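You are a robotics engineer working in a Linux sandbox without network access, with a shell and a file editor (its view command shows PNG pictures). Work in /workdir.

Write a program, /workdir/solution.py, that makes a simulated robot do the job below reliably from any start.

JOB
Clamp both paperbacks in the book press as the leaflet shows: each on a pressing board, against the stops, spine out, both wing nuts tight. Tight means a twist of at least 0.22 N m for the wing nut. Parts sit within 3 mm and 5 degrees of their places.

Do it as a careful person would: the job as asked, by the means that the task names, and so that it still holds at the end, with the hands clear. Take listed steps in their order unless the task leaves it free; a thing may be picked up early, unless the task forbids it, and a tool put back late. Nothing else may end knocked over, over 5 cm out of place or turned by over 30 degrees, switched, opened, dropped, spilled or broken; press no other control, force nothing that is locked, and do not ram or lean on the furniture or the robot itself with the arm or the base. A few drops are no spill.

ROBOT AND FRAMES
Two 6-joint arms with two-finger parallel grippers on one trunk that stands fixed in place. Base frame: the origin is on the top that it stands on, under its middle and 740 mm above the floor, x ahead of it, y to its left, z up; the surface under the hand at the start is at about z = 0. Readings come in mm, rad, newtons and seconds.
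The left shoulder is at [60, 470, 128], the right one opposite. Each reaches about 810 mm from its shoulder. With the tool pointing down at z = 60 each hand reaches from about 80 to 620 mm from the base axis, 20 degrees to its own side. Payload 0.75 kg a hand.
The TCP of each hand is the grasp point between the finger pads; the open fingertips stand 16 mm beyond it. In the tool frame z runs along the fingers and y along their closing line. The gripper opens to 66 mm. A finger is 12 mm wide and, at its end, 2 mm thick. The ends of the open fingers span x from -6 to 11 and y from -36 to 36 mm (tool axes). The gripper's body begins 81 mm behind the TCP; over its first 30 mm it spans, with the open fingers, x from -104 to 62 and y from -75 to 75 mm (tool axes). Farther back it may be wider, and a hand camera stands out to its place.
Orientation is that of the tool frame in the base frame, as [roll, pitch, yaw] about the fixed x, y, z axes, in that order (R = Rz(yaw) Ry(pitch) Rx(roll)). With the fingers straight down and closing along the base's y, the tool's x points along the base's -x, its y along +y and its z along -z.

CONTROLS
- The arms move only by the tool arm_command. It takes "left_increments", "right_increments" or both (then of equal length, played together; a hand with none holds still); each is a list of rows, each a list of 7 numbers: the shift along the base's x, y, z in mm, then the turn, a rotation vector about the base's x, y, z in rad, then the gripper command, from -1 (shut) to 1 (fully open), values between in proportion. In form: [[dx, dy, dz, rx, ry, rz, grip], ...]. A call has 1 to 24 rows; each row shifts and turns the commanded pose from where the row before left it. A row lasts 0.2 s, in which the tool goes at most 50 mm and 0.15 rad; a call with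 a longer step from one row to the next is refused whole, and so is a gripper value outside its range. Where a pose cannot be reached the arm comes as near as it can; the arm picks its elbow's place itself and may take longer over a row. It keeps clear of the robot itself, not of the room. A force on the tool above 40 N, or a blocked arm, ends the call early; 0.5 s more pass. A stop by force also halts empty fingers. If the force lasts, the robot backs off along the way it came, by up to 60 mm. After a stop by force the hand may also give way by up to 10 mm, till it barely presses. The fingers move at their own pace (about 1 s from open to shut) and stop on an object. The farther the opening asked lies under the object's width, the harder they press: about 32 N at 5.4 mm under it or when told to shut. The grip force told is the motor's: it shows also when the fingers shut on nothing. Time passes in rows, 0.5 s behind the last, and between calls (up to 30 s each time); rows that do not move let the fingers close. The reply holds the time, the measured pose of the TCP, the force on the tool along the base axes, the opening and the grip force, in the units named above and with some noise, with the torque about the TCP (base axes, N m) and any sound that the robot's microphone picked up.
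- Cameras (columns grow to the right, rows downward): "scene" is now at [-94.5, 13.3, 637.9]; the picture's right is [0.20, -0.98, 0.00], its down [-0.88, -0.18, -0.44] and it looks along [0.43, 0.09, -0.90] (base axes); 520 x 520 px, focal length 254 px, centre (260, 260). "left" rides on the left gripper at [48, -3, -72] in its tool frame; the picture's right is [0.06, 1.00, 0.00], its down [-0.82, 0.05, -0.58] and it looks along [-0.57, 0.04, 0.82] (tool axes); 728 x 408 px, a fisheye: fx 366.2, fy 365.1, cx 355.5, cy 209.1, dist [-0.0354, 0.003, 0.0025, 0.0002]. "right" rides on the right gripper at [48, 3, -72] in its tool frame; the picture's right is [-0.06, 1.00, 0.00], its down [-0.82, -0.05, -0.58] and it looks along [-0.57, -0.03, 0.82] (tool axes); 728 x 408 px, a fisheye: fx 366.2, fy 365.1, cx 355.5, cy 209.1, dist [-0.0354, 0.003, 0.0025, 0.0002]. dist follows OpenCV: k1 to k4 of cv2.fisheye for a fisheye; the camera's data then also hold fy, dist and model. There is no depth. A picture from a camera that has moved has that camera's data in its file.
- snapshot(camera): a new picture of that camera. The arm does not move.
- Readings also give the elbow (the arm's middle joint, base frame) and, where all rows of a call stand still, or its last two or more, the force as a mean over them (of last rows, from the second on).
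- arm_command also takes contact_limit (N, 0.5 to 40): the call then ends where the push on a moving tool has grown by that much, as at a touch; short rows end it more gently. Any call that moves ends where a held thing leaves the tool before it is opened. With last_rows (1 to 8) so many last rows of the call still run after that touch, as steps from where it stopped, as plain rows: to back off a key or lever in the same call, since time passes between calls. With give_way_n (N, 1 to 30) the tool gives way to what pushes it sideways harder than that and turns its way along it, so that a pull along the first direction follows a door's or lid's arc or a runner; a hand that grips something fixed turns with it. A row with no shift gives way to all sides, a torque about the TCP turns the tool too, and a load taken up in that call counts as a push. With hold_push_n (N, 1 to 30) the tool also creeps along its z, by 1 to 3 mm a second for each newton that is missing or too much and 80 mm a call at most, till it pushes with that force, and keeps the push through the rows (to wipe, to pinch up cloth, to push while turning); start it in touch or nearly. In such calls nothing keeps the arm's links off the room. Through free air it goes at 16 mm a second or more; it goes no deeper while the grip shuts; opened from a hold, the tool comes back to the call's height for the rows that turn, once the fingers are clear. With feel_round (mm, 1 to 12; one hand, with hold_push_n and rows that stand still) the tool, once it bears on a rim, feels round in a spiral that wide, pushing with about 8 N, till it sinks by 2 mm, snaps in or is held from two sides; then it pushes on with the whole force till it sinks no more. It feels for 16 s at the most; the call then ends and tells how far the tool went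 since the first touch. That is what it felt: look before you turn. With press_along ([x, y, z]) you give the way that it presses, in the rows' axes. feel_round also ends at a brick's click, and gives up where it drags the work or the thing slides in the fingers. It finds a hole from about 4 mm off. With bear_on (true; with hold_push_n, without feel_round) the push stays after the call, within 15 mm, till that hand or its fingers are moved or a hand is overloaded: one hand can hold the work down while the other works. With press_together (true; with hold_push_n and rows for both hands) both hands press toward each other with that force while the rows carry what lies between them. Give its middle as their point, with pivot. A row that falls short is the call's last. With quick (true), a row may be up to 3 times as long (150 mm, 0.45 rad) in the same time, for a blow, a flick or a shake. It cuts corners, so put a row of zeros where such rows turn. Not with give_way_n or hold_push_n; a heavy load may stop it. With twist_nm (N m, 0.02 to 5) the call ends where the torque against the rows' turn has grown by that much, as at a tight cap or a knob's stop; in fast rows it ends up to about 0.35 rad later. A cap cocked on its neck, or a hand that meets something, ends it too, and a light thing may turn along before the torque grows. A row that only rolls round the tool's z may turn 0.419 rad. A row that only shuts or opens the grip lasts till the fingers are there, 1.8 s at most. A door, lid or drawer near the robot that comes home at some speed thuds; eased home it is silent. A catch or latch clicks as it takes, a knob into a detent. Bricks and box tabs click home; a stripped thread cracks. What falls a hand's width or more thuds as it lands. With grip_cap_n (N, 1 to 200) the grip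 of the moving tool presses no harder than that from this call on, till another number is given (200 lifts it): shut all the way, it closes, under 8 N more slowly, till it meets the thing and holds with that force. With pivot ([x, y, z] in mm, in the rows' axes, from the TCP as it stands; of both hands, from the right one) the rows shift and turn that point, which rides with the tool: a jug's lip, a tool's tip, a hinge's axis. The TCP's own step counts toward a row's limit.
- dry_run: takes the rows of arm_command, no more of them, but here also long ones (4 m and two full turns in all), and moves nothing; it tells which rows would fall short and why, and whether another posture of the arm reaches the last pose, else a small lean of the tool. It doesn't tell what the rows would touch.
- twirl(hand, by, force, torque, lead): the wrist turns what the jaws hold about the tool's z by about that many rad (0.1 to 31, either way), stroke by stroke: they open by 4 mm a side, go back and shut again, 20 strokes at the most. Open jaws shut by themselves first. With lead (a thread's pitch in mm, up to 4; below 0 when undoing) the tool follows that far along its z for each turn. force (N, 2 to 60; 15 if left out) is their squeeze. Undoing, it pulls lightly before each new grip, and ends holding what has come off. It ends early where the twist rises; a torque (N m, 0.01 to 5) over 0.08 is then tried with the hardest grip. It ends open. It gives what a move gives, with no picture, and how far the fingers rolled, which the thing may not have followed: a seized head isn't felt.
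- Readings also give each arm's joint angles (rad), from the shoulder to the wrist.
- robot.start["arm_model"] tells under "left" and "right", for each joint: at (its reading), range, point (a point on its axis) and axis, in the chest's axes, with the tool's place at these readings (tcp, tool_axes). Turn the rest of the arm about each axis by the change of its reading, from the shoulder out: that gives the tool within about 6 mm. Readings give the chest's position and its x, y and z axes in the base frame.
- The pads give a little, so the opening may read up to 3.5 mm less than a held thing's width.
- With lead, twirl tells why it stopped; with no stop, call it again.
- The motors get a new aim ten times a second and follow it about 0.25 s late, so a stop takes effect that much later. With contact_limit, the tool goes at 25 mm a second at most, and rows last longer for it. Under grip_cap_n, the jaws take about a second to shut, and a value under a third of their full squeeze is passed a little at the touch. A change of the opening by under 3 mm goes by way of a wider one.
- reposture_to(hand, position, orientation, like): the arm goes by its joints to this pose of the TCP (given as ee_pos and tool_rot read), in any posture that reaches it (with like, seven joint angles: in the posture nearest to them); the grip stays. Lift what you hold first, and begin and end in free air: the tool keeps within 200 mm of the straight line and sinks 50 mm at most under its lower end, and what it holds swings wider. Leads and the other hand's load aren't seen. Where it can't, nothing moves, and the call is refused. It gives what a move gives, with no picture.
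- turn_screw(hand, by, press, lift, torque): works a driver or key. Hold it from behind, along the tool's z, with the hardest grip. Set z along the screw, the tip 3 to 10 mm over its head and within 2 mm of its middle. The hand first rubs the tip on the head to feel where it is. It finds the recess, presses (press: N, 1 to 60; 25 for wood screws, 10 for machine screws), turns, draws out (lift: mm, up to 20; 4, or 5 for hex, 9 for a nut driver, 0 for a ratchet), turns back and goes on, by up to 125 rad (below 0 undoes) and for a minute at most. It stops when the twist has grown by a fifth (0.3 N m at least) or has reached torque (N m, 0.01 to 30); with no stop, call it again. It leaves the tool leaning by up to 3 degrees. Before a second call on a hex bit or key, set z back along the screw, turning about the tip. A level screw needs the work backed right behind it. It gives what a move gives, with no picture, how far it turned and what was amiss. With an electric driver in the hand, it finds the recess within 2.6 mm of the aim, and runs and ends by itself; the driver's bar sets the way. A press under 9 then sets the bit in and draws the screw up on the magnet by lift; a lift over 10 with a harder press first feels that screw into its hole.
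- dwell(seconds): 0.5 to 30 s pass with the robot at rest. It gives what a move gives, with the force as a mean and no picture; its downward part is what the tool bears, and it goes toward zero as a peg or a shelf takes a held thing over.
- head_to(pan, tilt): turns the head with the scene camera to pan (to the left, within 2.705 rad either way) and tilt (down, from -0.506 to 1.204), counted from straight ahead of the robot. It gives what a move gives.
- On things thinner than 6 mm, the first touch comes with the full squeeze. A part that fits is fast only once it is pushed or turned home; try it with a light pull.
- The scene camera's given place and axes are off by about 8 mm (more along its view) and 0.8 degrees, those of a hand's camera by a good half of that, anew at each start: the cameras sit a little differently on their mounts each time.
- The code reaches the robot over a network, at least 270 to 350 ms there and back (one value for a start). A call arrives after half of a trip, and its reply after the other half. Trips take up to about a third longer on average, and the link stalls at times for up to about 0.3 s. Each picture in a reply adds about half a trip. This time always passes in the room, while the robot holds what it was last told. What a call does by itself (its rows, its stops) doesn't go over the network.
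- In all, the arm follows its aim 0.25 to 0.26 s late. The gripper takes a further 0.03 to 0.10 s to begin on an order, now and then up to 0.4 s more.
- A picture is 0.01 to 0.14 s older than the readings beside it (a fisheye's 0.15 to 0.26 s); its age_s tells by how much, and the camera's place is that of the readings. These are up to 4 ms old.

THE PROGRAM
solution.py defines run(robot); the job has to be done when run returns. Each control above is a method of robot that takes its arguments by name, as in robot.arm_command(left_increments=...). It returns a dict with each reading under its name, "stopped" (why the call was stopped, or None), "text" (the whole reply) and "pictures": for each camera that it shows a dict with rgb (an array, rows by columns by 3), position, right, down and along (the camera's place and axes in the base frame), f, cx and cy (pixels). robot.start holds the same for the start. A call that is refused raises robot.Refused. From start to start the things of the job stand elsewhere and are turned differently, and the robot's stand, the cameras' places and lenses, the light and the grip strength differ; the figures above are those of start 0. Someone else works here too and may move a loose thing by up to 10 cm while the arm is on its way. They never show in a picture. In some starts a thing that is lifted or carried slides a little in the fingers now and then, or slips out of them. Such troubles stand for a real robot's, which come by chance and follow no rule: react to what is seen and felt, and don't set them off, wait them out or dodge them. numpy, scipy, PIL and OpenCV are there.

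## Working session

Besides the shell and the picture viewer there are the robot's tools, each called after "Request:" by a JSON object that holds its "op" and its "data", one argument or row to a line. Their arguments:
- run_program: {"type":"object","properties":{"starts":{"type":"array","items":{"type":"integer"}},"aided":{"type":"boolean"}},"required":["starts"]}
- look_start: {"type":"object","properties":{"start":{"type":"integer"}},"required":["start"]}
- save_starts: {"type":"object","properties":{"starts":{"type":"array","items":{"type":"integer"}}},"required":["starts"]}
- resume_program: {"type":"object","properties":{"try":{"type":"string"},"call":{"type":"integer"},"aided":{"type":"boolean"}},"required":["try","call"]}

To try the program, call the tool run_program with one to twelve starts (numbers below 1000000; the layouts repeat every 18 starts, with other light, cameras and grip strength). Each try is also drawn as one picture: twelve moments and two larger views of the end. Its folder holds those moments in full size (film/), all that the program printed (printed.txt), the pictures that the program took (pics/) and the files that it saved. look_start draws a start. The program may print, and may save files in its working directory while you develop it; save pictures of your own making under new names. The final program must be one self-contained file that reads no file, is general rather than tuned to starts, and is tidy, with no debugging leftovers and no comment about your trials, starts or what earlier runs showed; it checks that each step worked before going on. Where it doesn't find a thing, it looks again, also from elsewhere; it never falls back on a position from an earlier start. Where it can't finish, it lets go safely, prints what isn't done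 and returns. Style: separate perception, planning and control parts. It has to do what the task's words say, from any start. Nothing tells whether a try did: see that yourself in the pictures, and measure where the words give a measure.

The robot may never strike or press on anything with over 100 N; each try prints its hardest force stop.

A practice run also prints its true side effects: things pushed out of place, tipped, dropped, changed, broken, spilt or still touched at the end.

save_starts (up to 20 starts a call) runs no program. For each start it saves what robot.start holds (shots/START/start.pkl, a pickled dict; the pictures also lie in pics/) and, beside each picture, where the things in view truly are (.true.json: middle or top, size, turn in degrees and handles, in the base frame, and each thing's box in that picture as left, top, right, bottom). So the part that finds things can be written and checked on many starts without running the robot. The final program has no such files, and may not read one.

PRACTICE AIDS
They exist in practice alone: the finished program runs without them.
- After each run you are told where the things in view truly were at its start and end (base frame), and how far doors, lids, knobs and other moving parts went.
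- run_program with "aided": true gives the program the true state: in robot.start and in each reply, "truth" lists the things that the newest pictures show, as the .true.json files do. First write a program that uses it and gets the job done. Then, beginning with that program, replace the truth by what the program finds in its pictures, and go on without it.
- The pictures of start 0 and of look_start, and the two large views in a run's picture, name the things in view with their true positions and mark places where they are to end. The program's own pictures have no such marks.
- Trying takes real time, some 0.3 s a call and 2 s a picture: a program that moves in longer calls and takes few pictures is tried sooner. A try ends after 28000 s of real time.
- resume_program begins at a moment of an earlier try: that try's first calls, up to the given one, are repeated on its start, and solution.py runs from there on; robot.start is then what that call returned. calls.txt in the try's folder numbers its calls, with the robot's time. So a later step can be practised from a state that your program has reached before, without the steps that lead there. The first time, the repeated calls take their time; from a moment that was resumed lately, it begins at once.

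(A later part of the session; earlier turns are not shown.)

```bash
cd /workdir; cat src/c_vision.py src/e_world.py
```

```text
# ============================================================================
# Perception: matching shapes with pictures
# ============================================================================

# A colour runs from pale to deep in log(red / green) and log(blue / green), against the table's,
# within a width; then come the middle and the width of its log(brightness).
COLOURS = {
    "blue": ((-0.20, 0.28), (-0.60, 0.55), 0.08, -0.7, 1.6),
    "green": ((-0.28, -0.27), (-0.42, -0.45), 0.13, -0.7, 1.6),
    "pink": ((0.24, 0.07), (0.42, 0.12), 0.075, -0.5, 1.6),
    "board": ((0.21, -0.34), (0.30, -0.50), 0.08, -0.1, 0.6),
    "brass": ((0.22, -0.9), (0.50, -1.9), 0.2, -0.9, 1.8),
    "finger": ((0.0, 0.0), (0.0, 0.1), 0.3, -2.2, 0.9),
    "table": ((0.01, -0.01), (-0.02, 0.04), 0.06, -0.1, 0.38),
}


def log_colours(rgb):
    red, green, blue = np.moveaxis(np.log(cv2.GaussianBlur(np.float32(rgb), (0, 0), 0.6) + 4), 2, 0)
    return np.dstack([red - green, blue - green, green])


def table_colour(rgb):
    """The commonest bright and nearly grey colour."""
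    colours = log_colours(rgb)[::3, ::3].reshape(-1, 3)
    colours = colours[np.abs(colours[:, :2]).max(1) < 0.25]
    return np.median(colours[colours[:, 2] >= np.percentile(colours[:, 2], 75)], axis=0)


class Picture:
    """A camera picture with its lens."""

    def __init__(self, data, white):
        self.data, self.image = data, np.float32(data["rgb"])
        self.colours = log_colours(data["rgb"]) - white
        self.focal = np.array([data["f"], data.get("fy", data["f"])])
        self.centre = np.array([data["cx"], data["cy"]])
        rows, columns = np.indices(self.image.shape[:2])
        self.clear = np.float32(np.hypot(columns - self.centre[0], rows - self.centre[1]) < 375)
        self.clear[:4] = self.clear[-4:] = self.clear[:, :4] = self.clear[:, -4:] = 0
        self.memory = {}

    @property
    def given_pose(self):
        u, _, vt = np.linalg.svd(np.column_stack([self.data[axis] for axis in ("right", "down", "along")]))
        return from_axes(*(u @ vt).T, self.data["position"])

    def stretch(self, angle):
        return np.polyval([*self.data["dist"][::-1], 1], angle ** 2)

    def project(self, points):
        if "dist" in self.data:
            off = np.hypot(points[..., 0], points[..., 1]) + 1e-9
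            angle = np.minimum(np.arctan2(off, points[..., 2]), 1.7)
            scale = angle * self.stretch(angle) / off
        else:
            scale = 1 / np.maximum(points[..., 2], 1)
        return points[..., :2] * scale[..., None] * self.focal + self.centre

    def ray(self, pixel):
        plane = (pixel - self.centre) / self.focal
        off = np.linalg.norm(plane)
        angle = np.arctan(off)
        for _ in range(8 if "dist" in self.data else 0):
            angle = off / self.stretch(angle)
        return np.append(np.sin(angle) * unit(plane), np.cos(angle))

    @staticmethod
    def sample(image, pixels):
        layout = pixels.shape[:-1] + image.shape[2:]
        if not pixels.size:
            return np.zeros(layout)
        return cv2.remap(image, np.float32(pixels).reshape(len(pixels), -1, 2), None, cv2.INTER_LINEAR).reshape(layout)

    def cover(self, points):
        """Leaves out what lies behind the convex body with these corners."""
        pairs = np.array(list(itertools.combinations(points, 2)))
        between = np.linspace(pairs[:, 0], pairs[:, 1], 5).reshape(-1, 3)
        outline = cv2.convexHull(np.int32(np.round(self.project(between))))
        cv2.fillConvexPoly(self.clear, outline, 0)
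        cv2.polylines(self.clear, [outline], True, 0, 9)

    def tint(self, colour):
        """How well each pixel has this colour, from 0 to 1."""
        if colour not in self.memory:
            pale, deep, width, brightness, latitude = COLOURS[colour]
            off, run = self.colours[..., :2] - pale, np.subtract(deep, pale)
            off -= np.clip(off @ run / (run @ run), 0, 1)[..., None] * run
            distance = (off ** 2).sum(2) / width ** 2 + ((self.colours[..., 2] - brightness) / latitude) ** 2
            self.memory[colour] = np.float32(1 / (1 + (distance / 1.6) ** 3))
        return self.memory[colour]

    def slopes(self, colour, blur):
        """The colour's gradient at a scale, 1 on a clean border, and whether the pixel counts."""
        if (colour, blur) not in self.memory:
            weight, smooth = (cv2.GaussianBlur(layer, (0, 0), blur) for layer in (self.clear, self.tint(colour) * self.clear))
            down, across = np.gradient(smooth / np.maximum(weight, 0.02))
            layers = np.dstack([2.5 * blur * across, 2.5 * blur * down, np.ones_like(down)])
            self.memory[colour, blur] = np.float32(layers * self.clear[..., None])
        return self.memory[colour, blur]


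def screened(points, eye, boxes, slack):
    """Which points lie behind one of the boxes, as seen from the eye."""
    way = eye - points
    way = np.where(np.abs(way) < 1e-9, 1e-9, way)[:, None]
    a, b = (boxes[:, 0] + slack - points[:, None]) / way, (boxes[:, 1] - slack - points[:, None]) / way
    enter, leave = np.minimum(a, b).max(2), np.maximum(a, b).min(2)
    return ((enter < leave) & (leave > 0) & (enter < 1)).any(1)


class Sighting:
    """The edges that a shape shows at a pose in the camera's frame, and how they move with it."""

    def __init__(self, picture, shape, pose, screens=(), outline_only=False):
        self.picture, self.shape, self.pose = picture, shape, pose
        eye, edges = inverse(pose)[:3, 3], shape.edges
        view = unit(eye - edges[:, :3])
        one, other = (edges[:, 6:9] * view).sum(1), (edges[:, 9:12] * view).sum(1)
        outline = one * other < 0
        keep = np.where(edges[:, 12] > 0, outline, np.maximum(one, other) > 0.05)
        outline &= edges[:, 13] > 0
        keep &= outline | (not outline_only)
        keep[keep] = ~screened(edges[keep, :3], eye, shape.boxes, 0.4)
        for screen, place in screens:
            there = inverse(place)
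            keep[keep] = ~screened(carry(there @ pose, edges[keep, :3]), there[:3, 3], screen.boxes, 0.2)
        edges, self.outline = edges[keep], outline[keep]
        nudges = [shift(0, 0, 0)] + [from_twist(step) for step in np.diag([1e-2] * 3 + [1e-4] * 3)]
        self.pixels, *moved = picture.project(np.array([carry(pose @ nudge, edges[:, :3]) for nudge in nudges]))
        self.motion = np.stack(moved - self.pixels, axis=2) / ([1e-2] * 3 + [1e-4] * 3)
        self.along = unit((self.motion[..., :3] * edges[:, None, 3:6]).sum(2))
        outward = (self.motion[..., :3] * (edges[:, None, 6:9] + edges[:, None, 9:12])).sum(2)
        self.normals = self.along[:, ::-1] * (1, -1)
        self.normals *= np.where((self.normals * outward).sum(1) < 0, -1, 1)[:, None]
        self.rates = (self.motion * self.normals[..., None]).sum(1)
        self.clear = picture.sample(picture.clear, self.pixels) > 0.9

    def span(self, root):
        """By how many pixels the edges move under twists with this root of their covariance."""
        return np.sqrt(((self.rates @ root) ** 2).sum(1).mean())

    def contrast(self, twists, blur):
        """For each twist, the evidence that the colour ends at the outline."""
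        chosen = np.flatnonzero(self.outline)[::self.outline.sum() // 110 + 1]
        moves = (np.float32(twists) @ np.float32(self.motion[chosen].reshape(-1, 6).T)).reshape(len(twists), -1, 2)
        slopes = self.picture.sample(self.picture.slopes(self.shape.colour, blur), moves + np.float32(self.pixels[chosen]))
        weights = np.column_stack([-self.normals[chosen], np.full(len(chosen), -0.1)])
        return slopes.reshape(len(twists), -1) @ np.float32(weights.ravel()) / max(len(chosen), 1)

    def steepness(self, places):
        """How fast the picture changes across each edge sample, at places half a pixel apart."""
        lines = self.pixels[:, None] + np.r_[places[0] - 0.5, places, places[-1] + 0.5][:, None] * self.normals[:, None]
        profile = sum(self.picture.sample(self.picture.image, lines + side * self.along[:, None]) for side in (-1.5, 0, 1.5)) / 3
        return np.linalg.norm(profile[:, 2:] - profile[:, :-2], axis=2), self.picture.sample(self.picture.clear, lines[:, 1:-1]) > 0.9

    def offsets(self, reach):
        """For each edge sample, how far off the likeliest edge lies in the picture, and its strength."""
        places = np.arange(-2 * reach - 0.5, 2 * reach + 0.6, 0.5)
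        steep, clear = self.steepness(places)
        before, here, after, places = steep[:, :-2], steep[:, 1:-1], steep[:, 2:], places[1:-1]
        peaks = (here >= before) & (here > after) & clear[:, 1:-1]
        merit = peaks * here / (here + 25) * np.exp(-0.5 * (places / reach) ** 2)
        best = np.arange(len(merit)), merit.argmax(1)
        bend = np.minimum(before[best] - 2 * here[best] + after[best], -1e-6)
        offsets = places[best[1]] + 0.5 * np.clip(0.5 * (before[best] - after[best]) / bend, -1, 1)
        return offsets, np.clip((here[best] - 3) / 12, 0, 1) * (merit[best] > 0) * self.clear


def anneal(merit, span, count):
    """The best of random draws from a unit normal that close in till they move the picture by about a pixel."""
    generator, best, scale = np.random.default_rng(0), np.zeros((1, 6)), 1.0
    while True:
        draws = np.vstack([best, best[generator.integers(len(best), size=count)] + scale * generator.normal(size=(count, 6))])
        merits = merit(draws, span * scale) - 0.003 * (draws ** 2).sum(1)
        best = draws[np.argsort(-merits)[:max(4, count // 100)]]
        if span * scale < 2.5:
            return merits.max(), best[0]
        scale /= 2


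def search(picture, shape, pose, covariance, screens=(), count=2400):
    """The pose within the covariance whose outline follows the shape's colour best."""
    sighting, root = Sighting(picture, shape, pose, screens, True), np.linalg.cholesky(covariance)
    if len(sighting.pixels) < 6:
        return -1.0, pose
    size = np.abs(np.linalg.det(np.cov(sighting.pixels.T))) ** 0.25

    def merit(draws, span):
        return sighting.contrast(draws @ root.T, 2 ** int(np.log2(np.clip(min(span, size) / 2.5, 1, 16))))

    best, draw = anneal(merit, sighting.span(root), count)
    return best, pose @ from_twist(root @ draw)


def align(picture, shape, pose, covariance, screens=()):
    """The pose a few pixels off at which the most edges of any colour lie under the shape's."""
    sighting, root = Sighting(picture, shape, pose, screens), np.linalg.cholesky(covariance)
    if sighting.clear.sum() < 6:
        return pose
    root = root * min(1, 6 / sighting.span(root))
    steep, clear = sighting.steepness(np.arange(-20, 20.1, 0.5))
    edges = np.float32(np.where(clear, steep / (steep + 10), 0.3)[sighting.clear])
    rates = np.float32(sighting.rates[sighting.clear] @ root)

    def merit(draws, span):
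        columns = np.clip(np.float32(2 * draws) @ rates.T + 40.5, 0, 80).astype(int)
        return cv2.blur(edges, (2 * int(span / 2) + 1, 1))[np.arange(len(edges)), columns].mean(1)

    return pose @ from_twist(root @ anneal(merit, sighting.span(root), 1200)[1])


class Fit:
    """A shape's pose refined on the picture's edges, with what the picture says about it."""

    def __init__(self, picture, shape, pose, expected, covariance, screens=(), reaches=(4, 3, 2, 2, 1.5, 1.5, 1.2)):
        stiffness = np.linalg.inv(covariance)
        for reach in reaches:
            sighting = Sighting(picture, shape, pose, screens)
            offsets, strength = sighting.offsets(reach)
            pull, step = stiffness @ to_twist(inverse(pose) @ expected), np.zeros(6)
            strength = strength * 2.5 * min(1, 80 / max(strength.sum(), 1))
            for _ in range(4):
                misses = offsets - sighting.rates @ step
                weights = strength / (1 + (2 * misses / reach) ** 2) ** 2
                self.information = sighting.rates.T @ (sighting.rates * weights[:, None])
                step = np.linalg.solve(self.information + stiffness, sighting.rates.T @ (weights * offsets) + pull)
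            pose = pose @ from_twist(step)
        self.pose, self.gradient = pose, sighting.rates.T @ (weights * (offsets - sighting.rates @ step))
        self.surprise = to_twist(inverse(pose) @ expected) @ stiffness @ to_twist(inverse(pose) @ expected)
        self.count = int(sighting.clear.sum())
        self.share = ((np.abs(misses) < 1) & (strength > 0.2 * strength.max(initial=1e-6))).sum() / max(self.count, 1)
        self.contrast = 0.0
        border = sighting.outline & sighting.clear
        if shape.colour and border.any():
            inside, outside = (picture.sample(picture.tint(shape.colour), sighting.pixels[border] + side * sighting.normals[border])
                               for side in (-1.8, 1.8))
            self.contrast = float((inside - outside).mean())
        self.merit, self.support = self.share * self.contrast, self.count * (self.share - 0.5)
        self.good = self.count >= 20 and self.share > 0.55 and self.contrast > 0.12


def match(picture, shape, expected, covariance, screens=()):
    """Finds a shape about its expected pose in the camera's frame."""
    _, pose = search(picture, shape, expected, covariance, screens)
    _, pose = search(picture, shape, pose, covariance / 16, screens, 800)
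    starts = [pose, align(picture, shape, pose, covariance, screens), align(picture, shape, expected, covariance, screens)]
    fits = [Fit(picture, shape, start, expected, covariance, screens) for start in starts]
    return max(fits, key=lambda fit: (fit.good, fit.support - fit.surprise))


def blobs(picture, camera, shape, height, most):
    """Places at a height over the table where the picture has much of a shape's colour."""
    size = np.sort(np.ptp(shape.bounds, axis=0))[1] * picture.focal[0] / (camera[2, 3] * 1.3)
    density = cv2.GaussianBlur(picture.tint(shape.colour) * picture.clear, (0, 0), max(1.5, size / 3))
    window = np.ones((2 * int(size / 2) + 5,) * 2)
    peaks = np.argwhere((density == cv2.dilate(density, window)) & (density > 0.06))
    places = []
    for row, column in peaks[np.argsort(-density[tuple(peaks.T)])]:
        ray = camera[:3, :3] @ picture.ray(np.array([column, row]))
        place = camera[:3, 3] + ray * (height - camera[2, 3]) / min(ray[2], -1e-3)
        if 40 < place[0] < 760 and abs(place[1]) < 680:
            places.append(place)
    return places[:most]


def discover(picture, camera, shape, rests, screens=(), most=8):
    """Fits of a shape that lies anywhere in view in one of these resting poses, the best first."""
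    middle, trials = shape.bounds.mean(0), []
    size = np.linalg.norm(np.ptp(shape.bounds, axis=0))
    for rest in rests:
        centre = carry(rest, middle)
        doubt = spread((size / 10, size / 10, 4), (1, 1, 7), inverse(rest) @ shift(centre))
        for place, yaw in itertools.product(blobs(picture, camera, shape, centre[2], most), np.arange(0, 360, 20) * DEG):
            pose = inverse(camera) @ shift(place) @ turn(yaw * Z) @ shift(-centre) @ rest
            trials.append((*search(picture, shape, pose, doubt, screens, 250), doubt))
    fits, tried = [], []
    for _, pose, doubt in sorted(trials, key=lambda trial: -trial[0]):
        gaps = [separation(pose, other) for other in tried]
        if len(tried) < 12 and all(distance > size / 8 or angle > 0.5 for distance, angle in gaps):
            tried.append(pose)
            fits.append(match(picture, shape, pose, doubt / 2, screens))
    return sorted(fits, key=lambda fit: -fit.merit)


def title_first(picture, pose):
    """A book's pose in the camera's frame, turned over if the title on its spine isn't at the -x end."""
    spine = np.array([[(end * x, -BOOK_WIDTH / 2, z) for x in range(8, 53, 2) for z in (-2, 0, 2)] for end in (-1, 1)])
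    busy = picture.sample(np.float32(picture.colours[..., 2]), picture.project(carry(pose, spine))).std(1)
    return pose if busy[0] > busy[1] else pose @ turn(np.pi * Y)


def find_leaflet(picture, camera):
    """The pose of a sheet with three rows of three dark drawings, or None."""
    brightness = np.float32(picture.colours[..., 2])
    darkness = cv2.morphologyEx(brightness, cv2.MORPH_BLACKHAT, np.ones((25, 25)))
    ink = cv2.GaussianBlur(np.clip(darkness / 0.4, 0, 1), (0, 0), 1.5)
    places = np.array(list(itertools.product(range(300, 800, 8), range(-500, 500, 8), [0])))
    marks = np.vstack([leaflet_marks(0, 0), leaflet_marks(-52, -22), leaflet_marks(52, -22)])
    best, found = 0.62, None
    for yaw in np.arange(-150, -29, 5) * DEG:
        points = carry(inverse(camera), places[:, None] + carry(turn(yaw * Z), marks))
        seen = picture.sample(ink, picture.project(points))
        merit = seen[:, :9].mean(1) - seen[:, 9:].mean(1)
        if merit.max() > best:
            best, found = merit.max(), flat(*places[merit.argmax()], yaw)
    return found


# ============================================================================
# Perception: one estimate of the things and of the arms' and cameras' errors
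# ============================================================================

class World:
    """A Kalman filter over poses. Each error is a twist in the frame of its own pose.

    A hand's true pose is that of its joint readings plus constant offsets, moved by
    a slack that changes as the arm moves. The pose of a thing that a hand or the press
    carries is kept in the carrier's frame.
    """

    SLACK = spread(0.9, 0.22)
    PICTURE = spread(0.15, 0.12)

    def __init__(self, drives):
        self.drives, self.values, self.slots, self.covariance = drives, {}, {}, np.zeros((0, 0))
        self.carrier, self.last = {}, {}
        self.put("scene", np.eye(4), spread((8, 8, 14), 0.9))
        for hand, drive in drives.items():
            self.put((hand, "offsets"), np.zeros(6), np.diag(np.array([0.8, 1.0, 1.2, 2.2, 2.0, 3.0]) * DEG) ** 2)
            self.put((hand, "slack"), np.eye(4), self.SLACK)
            self.put((hand, "mount"), MOUNTS[hand], spread(4.5, 0.5))
            self.last[hand] = drive.arm.tool(drive.joints)

    @property
    def things(self):
        return [key for key in self.values if isinstance(key, Thing)]

    def put(self, key, value, covariance):
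        """Sets a value afresh, with no ties to the others."""
        if key not in self.slots:
            self.slots[key] = slice(len(self.covariance), len(self.covariance) + 6)
            self.covariance = np.pad(self.covariance, (0, 6))
        slot = self.slots[key]
        self.covariance[slot] = self.covariance[:, slot] = 0
        self.values[key], self.covariance[slot, slot] = value, covariance

    def doubt(self, key, covariance):
        self.covariance[self.slots[key], self.slots[key]] += covariance

    def upright(self, thing, mm, degrees):
        """A covariance along and about the base's axes at a thing's middle, in the thing's frame."""
        pose = self.pose(thing)
        return spread(mm, degrees, inverse(pose) @ shift(carry(pose, thing.shape.bounds.mean(0))))

    def catch_up(self):
        """Lets the slack of each hand fade and renew with the way that it has gone."""
        for hand, drive in self.drives.items():
            now, key = drive.arm.tool(drive.joints), (hand, "slack")
            distance, angle = separation(now, self.last[hand])
            kept = np.exp(-distance / 120 - angle / 0.6)
            self.values[key], self.last[hand] = from_twist(kept * to_twist(self.values[key])), now
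            self.covariance[self.slots[key]] *= kept
            self.covariance[:, self.slots[key]] *= kept
            self.doubt(key, (1 - kept ** 2) * self.SLACK + (distance > 0) * spread(0.25, 0.05))

    def tool(self, hand):
        self.catch_up()
        drive = self.drives[hand]
        return drive.arm.tool(drive.joints + self.values[hand, "offsets"]) @ self.values[hand, "slack"]

    def joints_for(self, hand, poses):
        """The joint readings at which the tool truly has these poses, and the reach left over."""
        joints, spare = self.drives[hand].arm.solve(np.asarray(poses) @ inverse(self.values[hand, "slack"]))
        return joints - self.values[hand, "offsets"], spare

    def pose(self, thing):
        """Where a thing, or the tool of a named hand, is in the base frame."""
        if thing in HANDS:
            return self.tool(thing)
        return self.pose(self.carrier[thing]) @ self.values[thing] if thing in self.carrier else self.values[thing]

    def held(self, hand):
        return next((thing for thing, carrier in self.carrier.items() if carrier == hand), None)

    def holder(self, thing):
        return self.carrier[thing] if self.carrier.get(thing) in HANDS else None

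    def place(self, thing, pose, mm, degrees, carrier=None):
        """Takes a thing to be at a pose in the base frame, or in that of its carrier."""
        self.carrier.pop(thing, None)
        if carrier:
            self.carrier[thing] = carrier
        self.put(thing, pose, np.zeros((6, 6)))
        self.doubt(thing, self.upright(thing, mm, degrees))

    def forget(self, thing):
        self.carrier.pop(thing, None)
        self.values.pop(thing, None)

    def effect(self, key, pose):
        """How the errors move a pose whose own error has this key, as base-frame twists."""
        rates = np.zeros((6, len(self.covariance)))
        rates[:, self.slots[key]] = adjoint(pose)
        return rates

    def effects(self, thing):
        """How all errors move a thing or a named hand's tool."""
        if thing in HANDS:
            drive, rates = self.drives[thing], self.effect((thing, "slack"), self.tool(thing))
            rates[:, self.slots[thing, "offsets"]] = drive.arm.screws(drive.joints + self.values[thing, "offsets"])
            return rates
        return self.effect(thing, self.pose(thing)) + (self.effects(self.carrier[thing]) if thing in self.carrier else 0)

    def camera(self, name, picture):
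        if name == "scene":
            return picture.given_pose @ self.values[name]
        return self.tool(name) @ self.values[name, "mount"]

    def relation(self, name, picture, thing):
        """A thing's pose in a camera's frame, and how the errors move it in its own frame."""
        camera, pose = self.camera(name, picture), self.pose(thing)
        rates = self.effect(name, camera) if name == "scene" else self.effect((name, "mount"), camera) + self.effects(name)
        return inverse(camera) @ pose, adjoint(inverse(pose)) @ (self.effects(thing) - rates)

    def weigh(self, fit, relation):
        """The fit's pull on the errors, its gain, and how unlikely it is."""
        expected, rates = relation
        prior = rates @ self.covariance @ rates.T + self.PICTURE
        gain = np.linalg.inv(np.eye(6) + fit.information @ prior)
        pull = gain @ (fit.information @ to_twist(inverse(expected) @ fit.pose) + fit.gradient)
        return pull, gain @ fit.information, pull @ prior @ pull

    def absorb(self, fit, name, picture, thing):
        """Takes in the fit of a thing, or of a named hand's fingers."""
        total = np.zeros(len(self.covariance))
        for _ in range(3):
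            expected, rates = self.relation(name, picture, thing)
            pull, gain, _ = self.weigh(fit, (expected, rates))
            step = self.covariance @ rates.T @ (pull + gain @ rates @ total) - total
            total += step
            for key, value in self.values.items():
                part = step[self.slots[key]]
                self.values[key] = value + part if value.ndim == 1 else value @ from_twist(part)
        shared = self.covariance @ rates.T
        self.covariance -= shared @ gain @ shared.T
        self.covariance = (self.covariance + self.covariance.T) / 2
```

```bash
cd /workdir; cat src/e2_eyes.py src/d_kin.py src/g_route.py src/i_plan.py
```

```text
class Eyes:
    """Takes pictures and keeps the world's estimate up with them."""

    def __init__(self, link, world):
        self.link, self.world = link, world
        pictures = link.readings["pictures"]
        self.white = {name: table_colour(data["rgb"]) for name, data in pictures.items()}

    def picture(self, name, mask=True):
        picture = Picture(self.link.call("snapshot", camera=name)["pictures"][name], self.white[name])
        picture.name = name
        if mask and name in HANDS:
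            for side in (-1, 1):
                corners = on_finger(FINGER, self.world.drives[name].gap, side)
                picture.cover(carry(inverse(self.world.values[name, "mount"]), corners))
        return picture

    def screens(self, picture, but=()):
        """What may hide a thing from the camera, with poses in the camera's frame."""
        world = self.world
        solids = [(thing.shape, world.pose(thing)) for thing in world.things if thing not in but]
        solids += [(hand_shape(round(drive.gap)), world.tool(hand)) for hand, drive in world.drives.items() if hand != picture.name]
        camera = inverse(world.camera(picture.name, picture))
        return [(shape, camera @ pose) for shape, pose in solids]

    def check_fingers(self, hand):
        """Finds where the camera sits on a hand from the outline of the open fingers."""
        picture = self.picture(hand, mask=False)
        expected, rates = self.world.relation(hand, picture, hand)
        doubt = 2 * rates @ self.world.covariance @ rates.T + spread(0.3, 0.2)
        fit = match(picture, fingers_shape(self.world.drives[hand].gap), expected, doubt)
        if fit.share > 0.7:
            self.world.absorb(fit, hand, picture, hand)
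        return fit.share > 0.7

    def taken(self, thing, pose):
        """Whether another thing of the same kind is known to be at this pose."""
        return any(clearance(thing.shape, pose, other.shape, self.world.pose(other)) < -2
                   or np.linalg.norm((pose - self.world.pose(other))[:3, 3]) < 21
                   for other in self.world.things if other is not thing and other.name == thing.name)

    def see(self, picture, thing, roving=True):
        """Looks for a thing about where it should be; if roving, also where it may have got to."""
        world, screens = self.world, self.screens(picture, [thing])
        expected, rates = relation = world.relation(picture.name, picture, thing)
        doubt = 2 * rates @ world.covariance @ rates.T + spread(0.5, 0.4)
        if world.holder(thing):
            leeway = spread((4, 1, 4), (2, 10, 2), inverse(world.values[thing]))
        elif thing in world.carrier:
            leeway = world.upright(thing, (6, 6, 4), (3, 3, 4))
        else:
            leeway = world.upright(thing, (40, 40, 4), (2.5, 2.5, 15))
        fit = match(picture, thing.shape, expected, doubt, screens)
        if roving and (fit.share < 0.75 or not fit.good):
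            wider = match(picture, thing.shape, expected, doubt + leeway, screens)
            if wider.good and wider.support > max(fit.support + 12, 10):
                fit = wider
        if not fit.good or self.taken(thing, world.camera(picture.name, picture) @ fit.pose):
            return None
        if world.weigh(fit, relation)[2] > 25:
            if not roving or fit.support < 10:
                return None
            world.doubt(thing, leeway)
        world.absorb(fit, picture.name, picture, thing)
        return fit

    def look(self, name, *things, besides=()):
        """Takes a picture and tells whether the things are all seen in it; others are used if they show."""
        picture = self.picture(name)
        seen = [self.see(picture, thing) for thing in things]
        for thing in besides:
            self.see(picture, thing, roving=False)
        return all(seen)

    def find(self, picture, things):
        """Searches the whole picture for things of one kind that aren't known."""
        world, missing = self.world, [thing for thing in things if thing not in self.world.values]
        if not missing:
            return
        camera, shape, screens = world.camera(picture.name, picture), things[0].shape, self.screens(picture)
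        for fit in discover(picture, camera, shape, [shift(10 * Z) @ rest for rest in things[0].rests], screens):
            if missing and fit.good and fit.share > 0.7 and not self.taken(missing[0], camera @ fit.pose):
                thing, pose = missing.pop(0), title_first(picture, fit.pose) if shape.colour in BOOK_THICK else fit.pose
                world.place(thing, camera @ pose, (40, 40, 11), (3, 3, 10))
                world.absorb(Fit(picture, shape, pose, pose, spread(8, 4), screens), picture.name, picture, thing)

    def bare_table(self, picture):
        """A test of where this scene picture shows nothing but the table, with room round it."""
        bare = cv2.medianBlur(np.uint8(picture.tint("table") > 0.3), 3)
        bare, camera = np.float32(cv2.erode(bare, np.ones((15, 15)))), inverse(self.world.camera("scene", picture))
        return lambda points: picture.sample(bare, picture.project(carry(camera, points))) > 0.5


class Kinematics:
    """Closed-form model of one arm, taken from the robot's own description of it."""

    def __init__(self, model, chest):
        self.used = [i for i, axis in enumerate(model["axis"]) if any(axis)]
        self.limits = np.array(model["range"])[self.used]
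        frame, axes, points = shift(chest), [], []
        for i in self.used:
            axis, point = unit(model["axis"][i]), np.array(model["point"][i])
            axes.append(frame[:3, :3] @ axis)
            points.append(carry(frame, point))
            frame = frame @ turn(-model["at"][i] * axis, point)
        tool = frame @ from_axes(*model["tool_axes"], model["tcp"])
        self.signs = np.sign(np.sum(axes, axis=1))
        self.shoulder = points[1]
        self.upper = (points[2] - points[1]) * (1, 0, 1)
        self.fore = np.linalg.norm(points[4] - points[2])
        self.hand = np.linalg.norm(tool[:3, 3] - points[4])
        self.flange = np.round(tool[:3, :3])
        self.span = np.linalg.norm(self.upper) + self.fore

    def frames(self, joints):
        """Poses of the six links, each with its origin on its joint, and of the tool."""
        frame, result = shift(self.shoulder), []
        offsets = (0 * Z, 0 * Z, self.upper, 0 * Z, self.fore * Z, 0 * Z)
        for angle, axis, offset in zip(joints * self.signs, (Z, Y, Y, Z, Y, Z), offsets):
            frame = frame @ shift(offset) @ turn(angle * axis)
            result.append(frame)
        return result + [frame @ from_axes(*self.flange.T, self.hand * Z)]

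    def tool(self, joints):
        return self.frames(joints)[-1]

    def screws(self, joints):
        """Base-frame twists of the tool for a unit turn of each joint, as columns."""
        frames = self.frames(joints)
        return np.column_stack([sign * adjoint(frame)[:, column]
                                for sign, frame, column in zip(self.signs, frames, (5, 4, 4, 5, 4, 5))])

    def solve(self, poses):
        """Elbow-up joint angles for one pose or many, and the reach that is left over."""
        poses = np.asarray(poses)
        arm = poses[..., :3, 3] - self.hand * poses[..., :3, 2] - self.shoulder
        radius, length = np.hypot(arm[..., 0], arm[..., 1]), np.linalg.norm(arm, axis=-1)
        upper, crook = np.linalg.norm(self.upper), np.arctan2(self.upper[0], self.upper[2])
        bend = np.arccos(np.clip((length ** 2 - upper ** 2 - self.fore ** 2) / (2 * upper * self.fore), -1, 1))
        rise = np.arctan2(radius, arm[..., 2]) - np.arctan2(self.fore * np.sin(bend), upper + self.fore * np.cos(bend))
        heading = np.arctan2(arm[..., 1], arm[..., 0])
        forearm = Rotation.from_euler("ZY", np.stack([heading, rise + bend], -1)).as_matrix()
        wrist = np.swapaxes(forearm, -1, -2) @ poses[..., :3, :3] @ self.flange.T
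        joints = np.stack([heading, rise - crook, bend + crook,
                           np.arctan2(wrist[..., 1, 2], wrist[..., 0, 2]),
                           np.arccos(np.clip(wrist[..., 2, 2], -1, 1)),
                           np.arctan2(wrist[..., 2, 1], -wrist[..., 2, 0])], -1)
        return joints * self.signs, self.span - length

    def room(self, joints):
        """The least distance of any joint from its end stops."""
        return np.minimum(joints - self.limits[:, 0], self.limits[:, 1] - joints).min(-1)


# ============================================================================
# Planning: room to move
# ============================================================================

def box_distance(points, boxes):
    """The least distance of the points from the boxes; below 0 if one is inside."""
    out = np.abs(points[:, None] - boxes.mean(1)) - np.ptp(boxes, axis=1) / 2
    return (np.linalg.norm(np.maximum(out, 0), axis=2) + np.minimum(out.max(2), 0)).min()


def clearance(shape, pose, other, other_pose, enough=40.0):
    """The distance between two solids, up to what is enough."""
    least, relative = enough, inverse(other_pose) @ pose
    for one, two, seen in ((shape, other, relative), (other, shape, inverse(relative))):
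        points = carry(seen, one.hull)
        points = points[((points > two.bounds[0] - enough) & (points < two.bounds[1] + enough)).all(1)]
        if len(points):
            least = min(least, box_distance(points, two.boxes))
    return least


class Router:
    """Finds free ways for an arm among the things, the robot's body and the other arm."""

    SPARE_REACH, SPARE_ANGLE = 24.0, 0.1

    def __init__(self, world):
        self.world, self.body = world, body_shape([drive.arm.shoulder for drive in world.drives.values()])
        self.forearm = forearm_shape(world.drives["left"].arm.fore)

    def limbs(self, hand, joints, gap, load=None):
        """The solids of an arm at these readings; load is a shape with its pose in the tool frame."""
        frames = self.world.drives[hand].arm.frames(joints + self.world.values[hand, "offsets"])
        tool = frames[-1] @ self.world.values[hand, "slack"]
        solids = [(hand_shape(round(gap)), tool), (self.forearm, frames[2])]
        return solids + ([(load[0], tool @ load[1])] if load else [])

    def load(self, hand):
        thing = self.world.held(hand)
        return (thing.shape, self.world.values[thing]) if thing else None

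    def obstacles(self, but=(), beside=None):
        """The solids in the room; with a hand named, also the arm that works beside it."""
        world = self.world
        solids = [(thing.shape, world.pose(thing)) for thing in world.things if thing not in but and not world.holder(thing)]
        for hand, drive in world.drives.items():
            if beside not in (hand, None):
                solids += self.limbs(hand, drive.joints, drive.gap, self.load(hand))
        return solids + [(self.body, np.eye(4))]

    @staticmethod
    def room(solids, obstacles, floor=0.0):
        heights = [carry(pose, shape.hull)[:, 2].min() - floor for shape, pose in solids]
        return min(heights + [clearance(*solid, *obstacle) for solid in solids for obstacle in obstacles])

    def allows(self, hand, joints, spare):
        within = self.world.drives[hand].arm.room(joints) > self.SPARE_ANGLE
        return (spare > self.SPARE_REACH) & within & (joints[..., 4] > 0.25) & (np.abs(joints[..., 3]) < 2.2)

    def line(self, hand, start, goal):
        """Joint readings along the straight way between two tool poses."""
        distance, angle = separation(start, goal)
        count = int(max(distance / 6, angle / 0.04)) + 2
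        return self.world.joints_for(hand, [blend(start, goal, share) for share in np.linspace(0, 1, count)])[0]

    def drawn_in(self, hand, pose):
        """A tool pose moved towards the shoulder as far as the arm's reach asks."""
        inward = unit((self.world.drives[hand].arm.shoulder - carry(pose, -200 * Z)) * (1, 1, 0))
        poses = np.array([shift(drawn * inward) @ pose for drawn in range(0, 200, 4)])
        return poses[np.argmax(self.world.joints_for(hand, poses)[1] > self.SPARE_REACH)]

    def way_out(self, hand, pose, height, aside):
        """The way from a tool pose up to a height and then aside towards the arm's shoulder, as legs."""
        top = self.drawn_in(hand, shift(max(height - pose[2, 3], 0) * Z) @ pose)
        outward = np.sign(self.world.drives[hand].arm.shoulder[1]) * Y
        return [self.line(hand, pose, top), self.line(hand, top, self.drawn_in(hand, shift(aside * outward) @ top))]

    def ways(self, hand, goal):
        """Ways to a tool pose as legs of joint readings: direct, over ever greater heights, and round by the shoulder."""
        arm = self.world.drives[hand].arm
        for aside, height, detour in itertools.product((0, 130), (0, 200, 260, 320, 380), (False, True)):
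            out, back = (self.way_out(hand, pose, height, aside) for pose in (self.world.tool(hand), goal))
            corners = [out[-1][-1], back[-1][-1]]
            if detour:
                middle = np.mean(corners, axis=0)
                corners.insert(1, np.array([middle[0], -0.45, 1.75, 0, 1.75, middle[5]]))
            across = [np.linspace(a, b, int(np.abs(a - b).max() / 0.03) + 2) for a, b in zip(corners, corners[1:])]
            legs = out + across + [leg[::-1] for leg in back[::-1]]
            legs = [leg for leg in legs if np.ptp(leg, axis=0).max() > 1e-4] or legs[-1:]
            if all(np.abs(np.diff(leg, axis=0)).max() < 0.3 and arm.room(leg).min() > 0 for leg in legs):
                yield legs

    def route(self, hand, goal):
        """The first way to a tool pose that keeps the widest margin; None if all are too tight."""
        drive, obstacles, load = self.world.drives[hand], self.obstacles(beside=hand), self.load(hand)

        @functools.cache
        def room_and_place(joints):
            joints = np.array(joints)
            return self.room(self.limbs(hand, joints, drive.gap, load), obstacles, 25.0), drive.arm.tool(joints)[:3, 3]

        ends = [room_and_place(tuple(joints)) for joints in (drive.joints, self.world.joints_for(hand, goal)[0])]

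        def free(joints, margin):
            room, place = room_and_place(tuple(joints))
            return room >= min([margin] + [near - 3 + margin / 160 * np.linalg.norm(place - end) for near, end in ends])

        ways = list(self.ways(hand, goal))
        for margin, legs in itertools.product((25, 15, 8), ways):
            if all(free(joints, margin) for joints in np.vstack(legs)[::3]):
                return legs
        return None


# ============================================================================
# Planning: which hand takes a thing how, and where it hands the thing over
# ============================================================================

# A thing's poses that one grasp has to serve, the first being where it rests
Stop = collections.namedtuple("Stop", "poses cost")
Leg = collections.namedtuple("Leg", "hand grasp stop final")


def stop_at(pose, cost=0.0, rise=40.0):
    return Stop(np.array([pose, shift(rise / 2 * Z) @ pose, shift(rise * Z) @ pose]), cost)


def lowest(shape, pose):
    return carry(pose, shape.hull)[:, 2].min()


class Planner:
    """Chooses hands, grasps and places by reach and by room."""

    LOW_THINGS, REGRASP = 36.0, 7.0
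    TIPS = np.array([(-2.6, 0, FINGERTIP), (7.3, 0, FINGERTIP)])
    BODY = np.array([(62, 22, -62), (-104, 30, -81), (40, 75, -81), (-40, 75, -81)])

    def __init__(self, world, router):
        self.world, self.router = world, router

    def strain(self, hand, tools):
        """How awkward these tool poses are; infinite where the arm can't take them."""
        joints, spare = self.world.joints_for(hand, tools.reshape(-1, 4, 4))
        up, height = tools[..., 2, :3].reshape(-1, 3), tools[..., 2, 3].ravel()
        body = height + (up[:, [0, 2]] @ self.BODY[:, [0, 2]].T - np.abs(up[:, 1:2]) * self.BODY[:, 1]).min(1)
        room = self.world.drives[hand].arm.room(joints)
        cost = np.maximum(60 - spare, 0) / 10 + 5 * np.maximum(0.35 - room, 0) + np.arccos(np.clip(-up[:, 2], -1, 1))
        cost += np.maximum(np.abs(joints[:, 3]) - 1, 0) + np.maximum(70 - body, 0) / 20
        return np.where(self.router.allows(hand, joints, spare) & (body > self.LOW_THINGS), cost, np.inf).reshape(tools.shape[:-2])

    def roomy(self, hand, tools, gap, but=(), margin=3.0):
        """Whether the hand and its forearm keep off the things at all these tool poses."""
        obstacles = self.router.obstacles(but)
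        return all(self.router.room(self.router.limbs(hand, joints, gap), obstacles, -margin - 3) > margin
                   for joints in self.world.joints_for(hand, tools)[0])

    def choose(self, options, but=(), gap=66.0, margin=3.0):
        """Of (cost, hand, tool poses) the cheapest that can be done, as (hand, tool poses)."""
        options = [(cost + self.strain(hand, np.array(tools)).max(), hand, tools) for cost, hand, tools in options]
        for cost, hand, tools in sorted(options, key=lambda option: option[0]):
            if np.isfinite(cost) and self.roomy(hand, tools, gap, but, margin):
                return hand, tools
        return None, None

    def viewpoint(self, hand, point, distance, unlike=()):
        """A tool pose from which the hand's camera looks at a point, near the present one or unlike others."""
        options, now = [], self.world.tool(hand)
        for heading, lean in itertools.product(np.arange(0, 360, 30) * DEG, np.array([0, 20, 35]) * DEG):
            tool = turn(heading * Z) @ turn(lean * Y) @ pointing(0 * Z, Y, -Z)
            tool = shift(point - carry(tool @ MOUNTS[hand], distance * Z)) @ tool
            turns = [separation(tool, other)[1] for other in unlike]
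            options.append((-3 * min(*turns, 1.6) if turns else 2 * separation(tool, now)[1], hand, [tool]))
        _, tools = self.choose(options, margin=25.0)
        return tools and tools[0]

    def free_places(self, thing, bare):
        """Stops on the bare table where a thing may be set down."""
        places = np.array(list(itertools.product(range(-20, 500, 30), range(-300, 301, 30), [0])))
        stops = []
        for rest, yaw in itertools.product(thing.rests, np.arange(0, 360, 30) * DEG):
            pose = turn(yaw * Z) @ rest
            footprint = carry(pose, thing.shape.hull) * (1, 1, 0)
            stops += [stop_at(shift(place) @ pose, self.REGRASP) for place in places[bare(places[:, None] + footprint).all(1)]]
        return stops

    def next_leg(self, thing, targets, grasps, between=()):
        """The first leg of the cheapest way that takes a thing to one of the targets, held by one of the grasps."""
        pose, holder = self.world.pose(thing), self.world.holder(thing)
        ways = [(hand, grasp) for hand in HANDS for grasp in thing.grasps]
        fit = np.array([any(grasp is other for other in grasps) for _, grasp in ways])
        if holder:
            tool = inverse(self.world.values[thing])
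            alike = min(range(len(ways)), key=lambda i: np.dot((1, 60), separation(ways[i][1].pose, tool)))
            ways.append((holder, ways[alike][1]._replace(pose=tool)))
            fit = np.append(fit, fit[alike] and separation(ways[alike][1].pose, tool)[1] < 0.35)
        stops = [stop_at(pose), *targets, *between]
        final = np.isin(np.arange(len(stops)), np.arange(len(targets)) + 1)
        poses, costs = np.array([stop.poses for stop in stops]), np.array([stop.cost for stop in stops])
        floors = np.array([lowest(thing.shape, stop.poses[0]) for stop in stops])
        table = np.zeros((len(stops), len(ways)))
        for i, (hand, grasp) in enumerate(ways):
            tools = np.concatenate([poses @ grasp.pose, poses[:, :1] @ grasp.pose @ shift(-30 * Z)], axis=1)
            strain = self.strain(hand, tools).max(1)
            tips = tools[:, 0, 2, 3] + (tools[:, 0, 2, :3] @ self.TIPS.T).min(1)
            allowed = (tips > floors - 2.5) & (fit[i] | ~final) & (final | (strain < 4.5) | (np.arange(len(stops)) == 0))
            table[:, i] = np.where(allowed, strain + grasp.cost / 2, np.inf)
        if holder:
            table[0] = [np.inf] * (len(ways) - 1) + [0]
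        for _ in range(400):
            chain = self.cheapest(table, costs, final)
            if chain is None:
                break
            tight = [(stop, way) for stop, way in chain
                     if not (holder and stop == 0) and not self.serves(thing, stops[stop], *ways[way], final[stop] or stop == 0)]
            if not tight:
                return Leg(*ways[chain[0][1]], stops[chain[1][0]], final[chain[1][0]])
            for stop, way in tight:
                table[stop, way] = np.inf
        return None

    def serves(self, thing, stop, hand, grasp, given):
        """Whether there is room for a grasp at a stop; a place that is only chosen needs more."""
        tools = [stop.poses[0] @ grasp.pose, stop.poses[-1] @ grasp.pose]
        return self.roomy(hand, tools, grasp.opening, [thing], -0.5 if given else 12.0)

    @staticmethod
    def cheapest(table, costs, final):
        """The cheapest chain of (stop, way) pairs from stop 0 to a final stop."""
        to_go = np.where(final, costs, np.inf)
        for _ in range(2):
            held = (table + to_go[:, None]).min(0)
            to_go = np.where(final, costs, costs + (table + held).min(1))
            to_go[0] = np.inf
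        stop, chain = 0, []
        while not final[stop]:
            held = (table + to_go[:, None]).min(0)
            way = (table[stop] + held).argmin()
            if not np.isfinite(table[stop, way] + held[way]):
                return None
            chain += [(stop, way), ((table[:, way] + to_go).argmin(), way)]
            stop = chain[-1][0]
        return chain


def plate_stops(press, height):
    """A board or the platen at its height in the press, either way round, and over the studs."""
    levels = (height, STUD_TOP, STUD_TOP + 12)
    return [Stop(np.array([press @ flat(0, 0, level, yaw) for level in levels]), 0.0) for yaw in (0, np.pi)]


def wiggle(size):
    """Shifts and turns that rub a plate's two holes round on the studs."""
    k = np.arange(1, 23)
    sizes = size * np.interp(k, (0, 4, 10, 19, 22), (0, 0, 1, 1, 0))
    return np.column_stack([0.8 * sizes * np.cos(1.05 * k), sizes * np.sin(1.05 * k), sizes * np.sin(0.65 * k) / 130])


def guesses():
    """Shifts and turns at which to try a plate on the studs, the likeliest first."""
    steps = sorted(itertools.product((0, -1, 1), repeat=3), key=lambda step: np.abs(step).sum())
    return np.array([steps[0], *steps[:15]]) * (2.4, 2.4, DEG)


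BOOK_SHORT = 20.0


def book_tilted(book, height, tilt):
    """In the press's frame: a book that stands on its fore edge, short of the stops, with the spine raised."""
    return turn(-tilt * X, np.array([0, STOP_Y - BOOK_SHORT, height])) @ shift(-BOOK_SHORT * Y) @ book_seat(book, height)


def book_seat(book, height):
    return shift(0, STOP_Y - BOOK_WIDTH / 2, height + book.shape.bounds[1, 2])


def book_stops(press, book, height):
    stops = []
    for tilt in np.array([30, 37, 44, 51]) * DEG:
        tilted = book_tilted(book, height, tilt)
        spine = np.array([0, -BOOK_WIDTH / 2, 0])
        lowered = shift(carry(book_tilted(book, height, 0), spine) - carry(tilted, spine) - 20 * Y) @ tilted @ shift(20 * Z)
        stops.append(Stop(press @ np.array([tilted, lowered, shift(25 * Z) @ tilted @ shift(-50 * Y)]), abs(tilt - 37 * DEG) * 6))
    return stops


def book_face(side):
    """In a book's frame, the middle of its spine (side 0) or of an end, with y pointing into the book."""
    return flat(side * BOOK_LENGTH / 2, 0, 0, side * np.pi / 2) if side else shift(0, -BOOK_WIDTH / 2, 0)


def pushes(face, short):
    """Ways to push a face to this pose with both fingertips, from so far short of it."""
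    options = []
    for hand, lean in itertools.product(HANDS, np.array([0, 10, 22, 35, 50, 60]) * DEG):
        tool = turn(lean * X) @ pointing(0 * Z, -X, -Z)
        tool = shift(-2 * Z - carry(tool, (-3, 0, FINGERTIP))) @ tool
        options.append((4 * abs(lean - 22 * DEG), hand, [face @ shift(y * Y) @ tool for y in (-short, 0)]))
    return options


def on_stud(side, level, yaw=0.0):
    return flat(side * STUD_X, 0, level, yaw)


def nut_stops(press, side):
    """A nut on a stud at any turn: where its thread starts, turned on a little, and over the stud."""
    return [Stop(press @ np.array([on_stud(side, THREAD_START, yaw), on_stud(side, THREAD_START, yaw - 0.7),
                                   on_stud(side, STUD_TOP + 8, yaw)]), 0.0) for yaw in np.arange(0, 360, 15) * DEG]


def between_wings(nut, shoulder, lean):
    """The tool pose with the fingertips on either side of a nut's hub, leaning towards the shoulder."""
    axis = unit(np.cross(Z, shoulder - nut[:3, 3]))
    return shift(carry(nut, (11 + 9 * lean) * Z)) @ turn(lean * axis) @ flat(0, 0, FINGERTIP, yaw_of(nut)) @ pointing(0 * Z, Y, -Z)


def nut_turns(nut, shoulders):
    """Ways to turn a nut with the fingertips, each as tool poses all round."""
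    return [(8 * lean, hand, [between_wings(nut, shoulders[hand], lean) @ turn(roll * Z) for roll in np.arange(12) * np.pi / 6])
            for hand in HANDS for lean in np.arange(0, 31, 3) * DEG]
```

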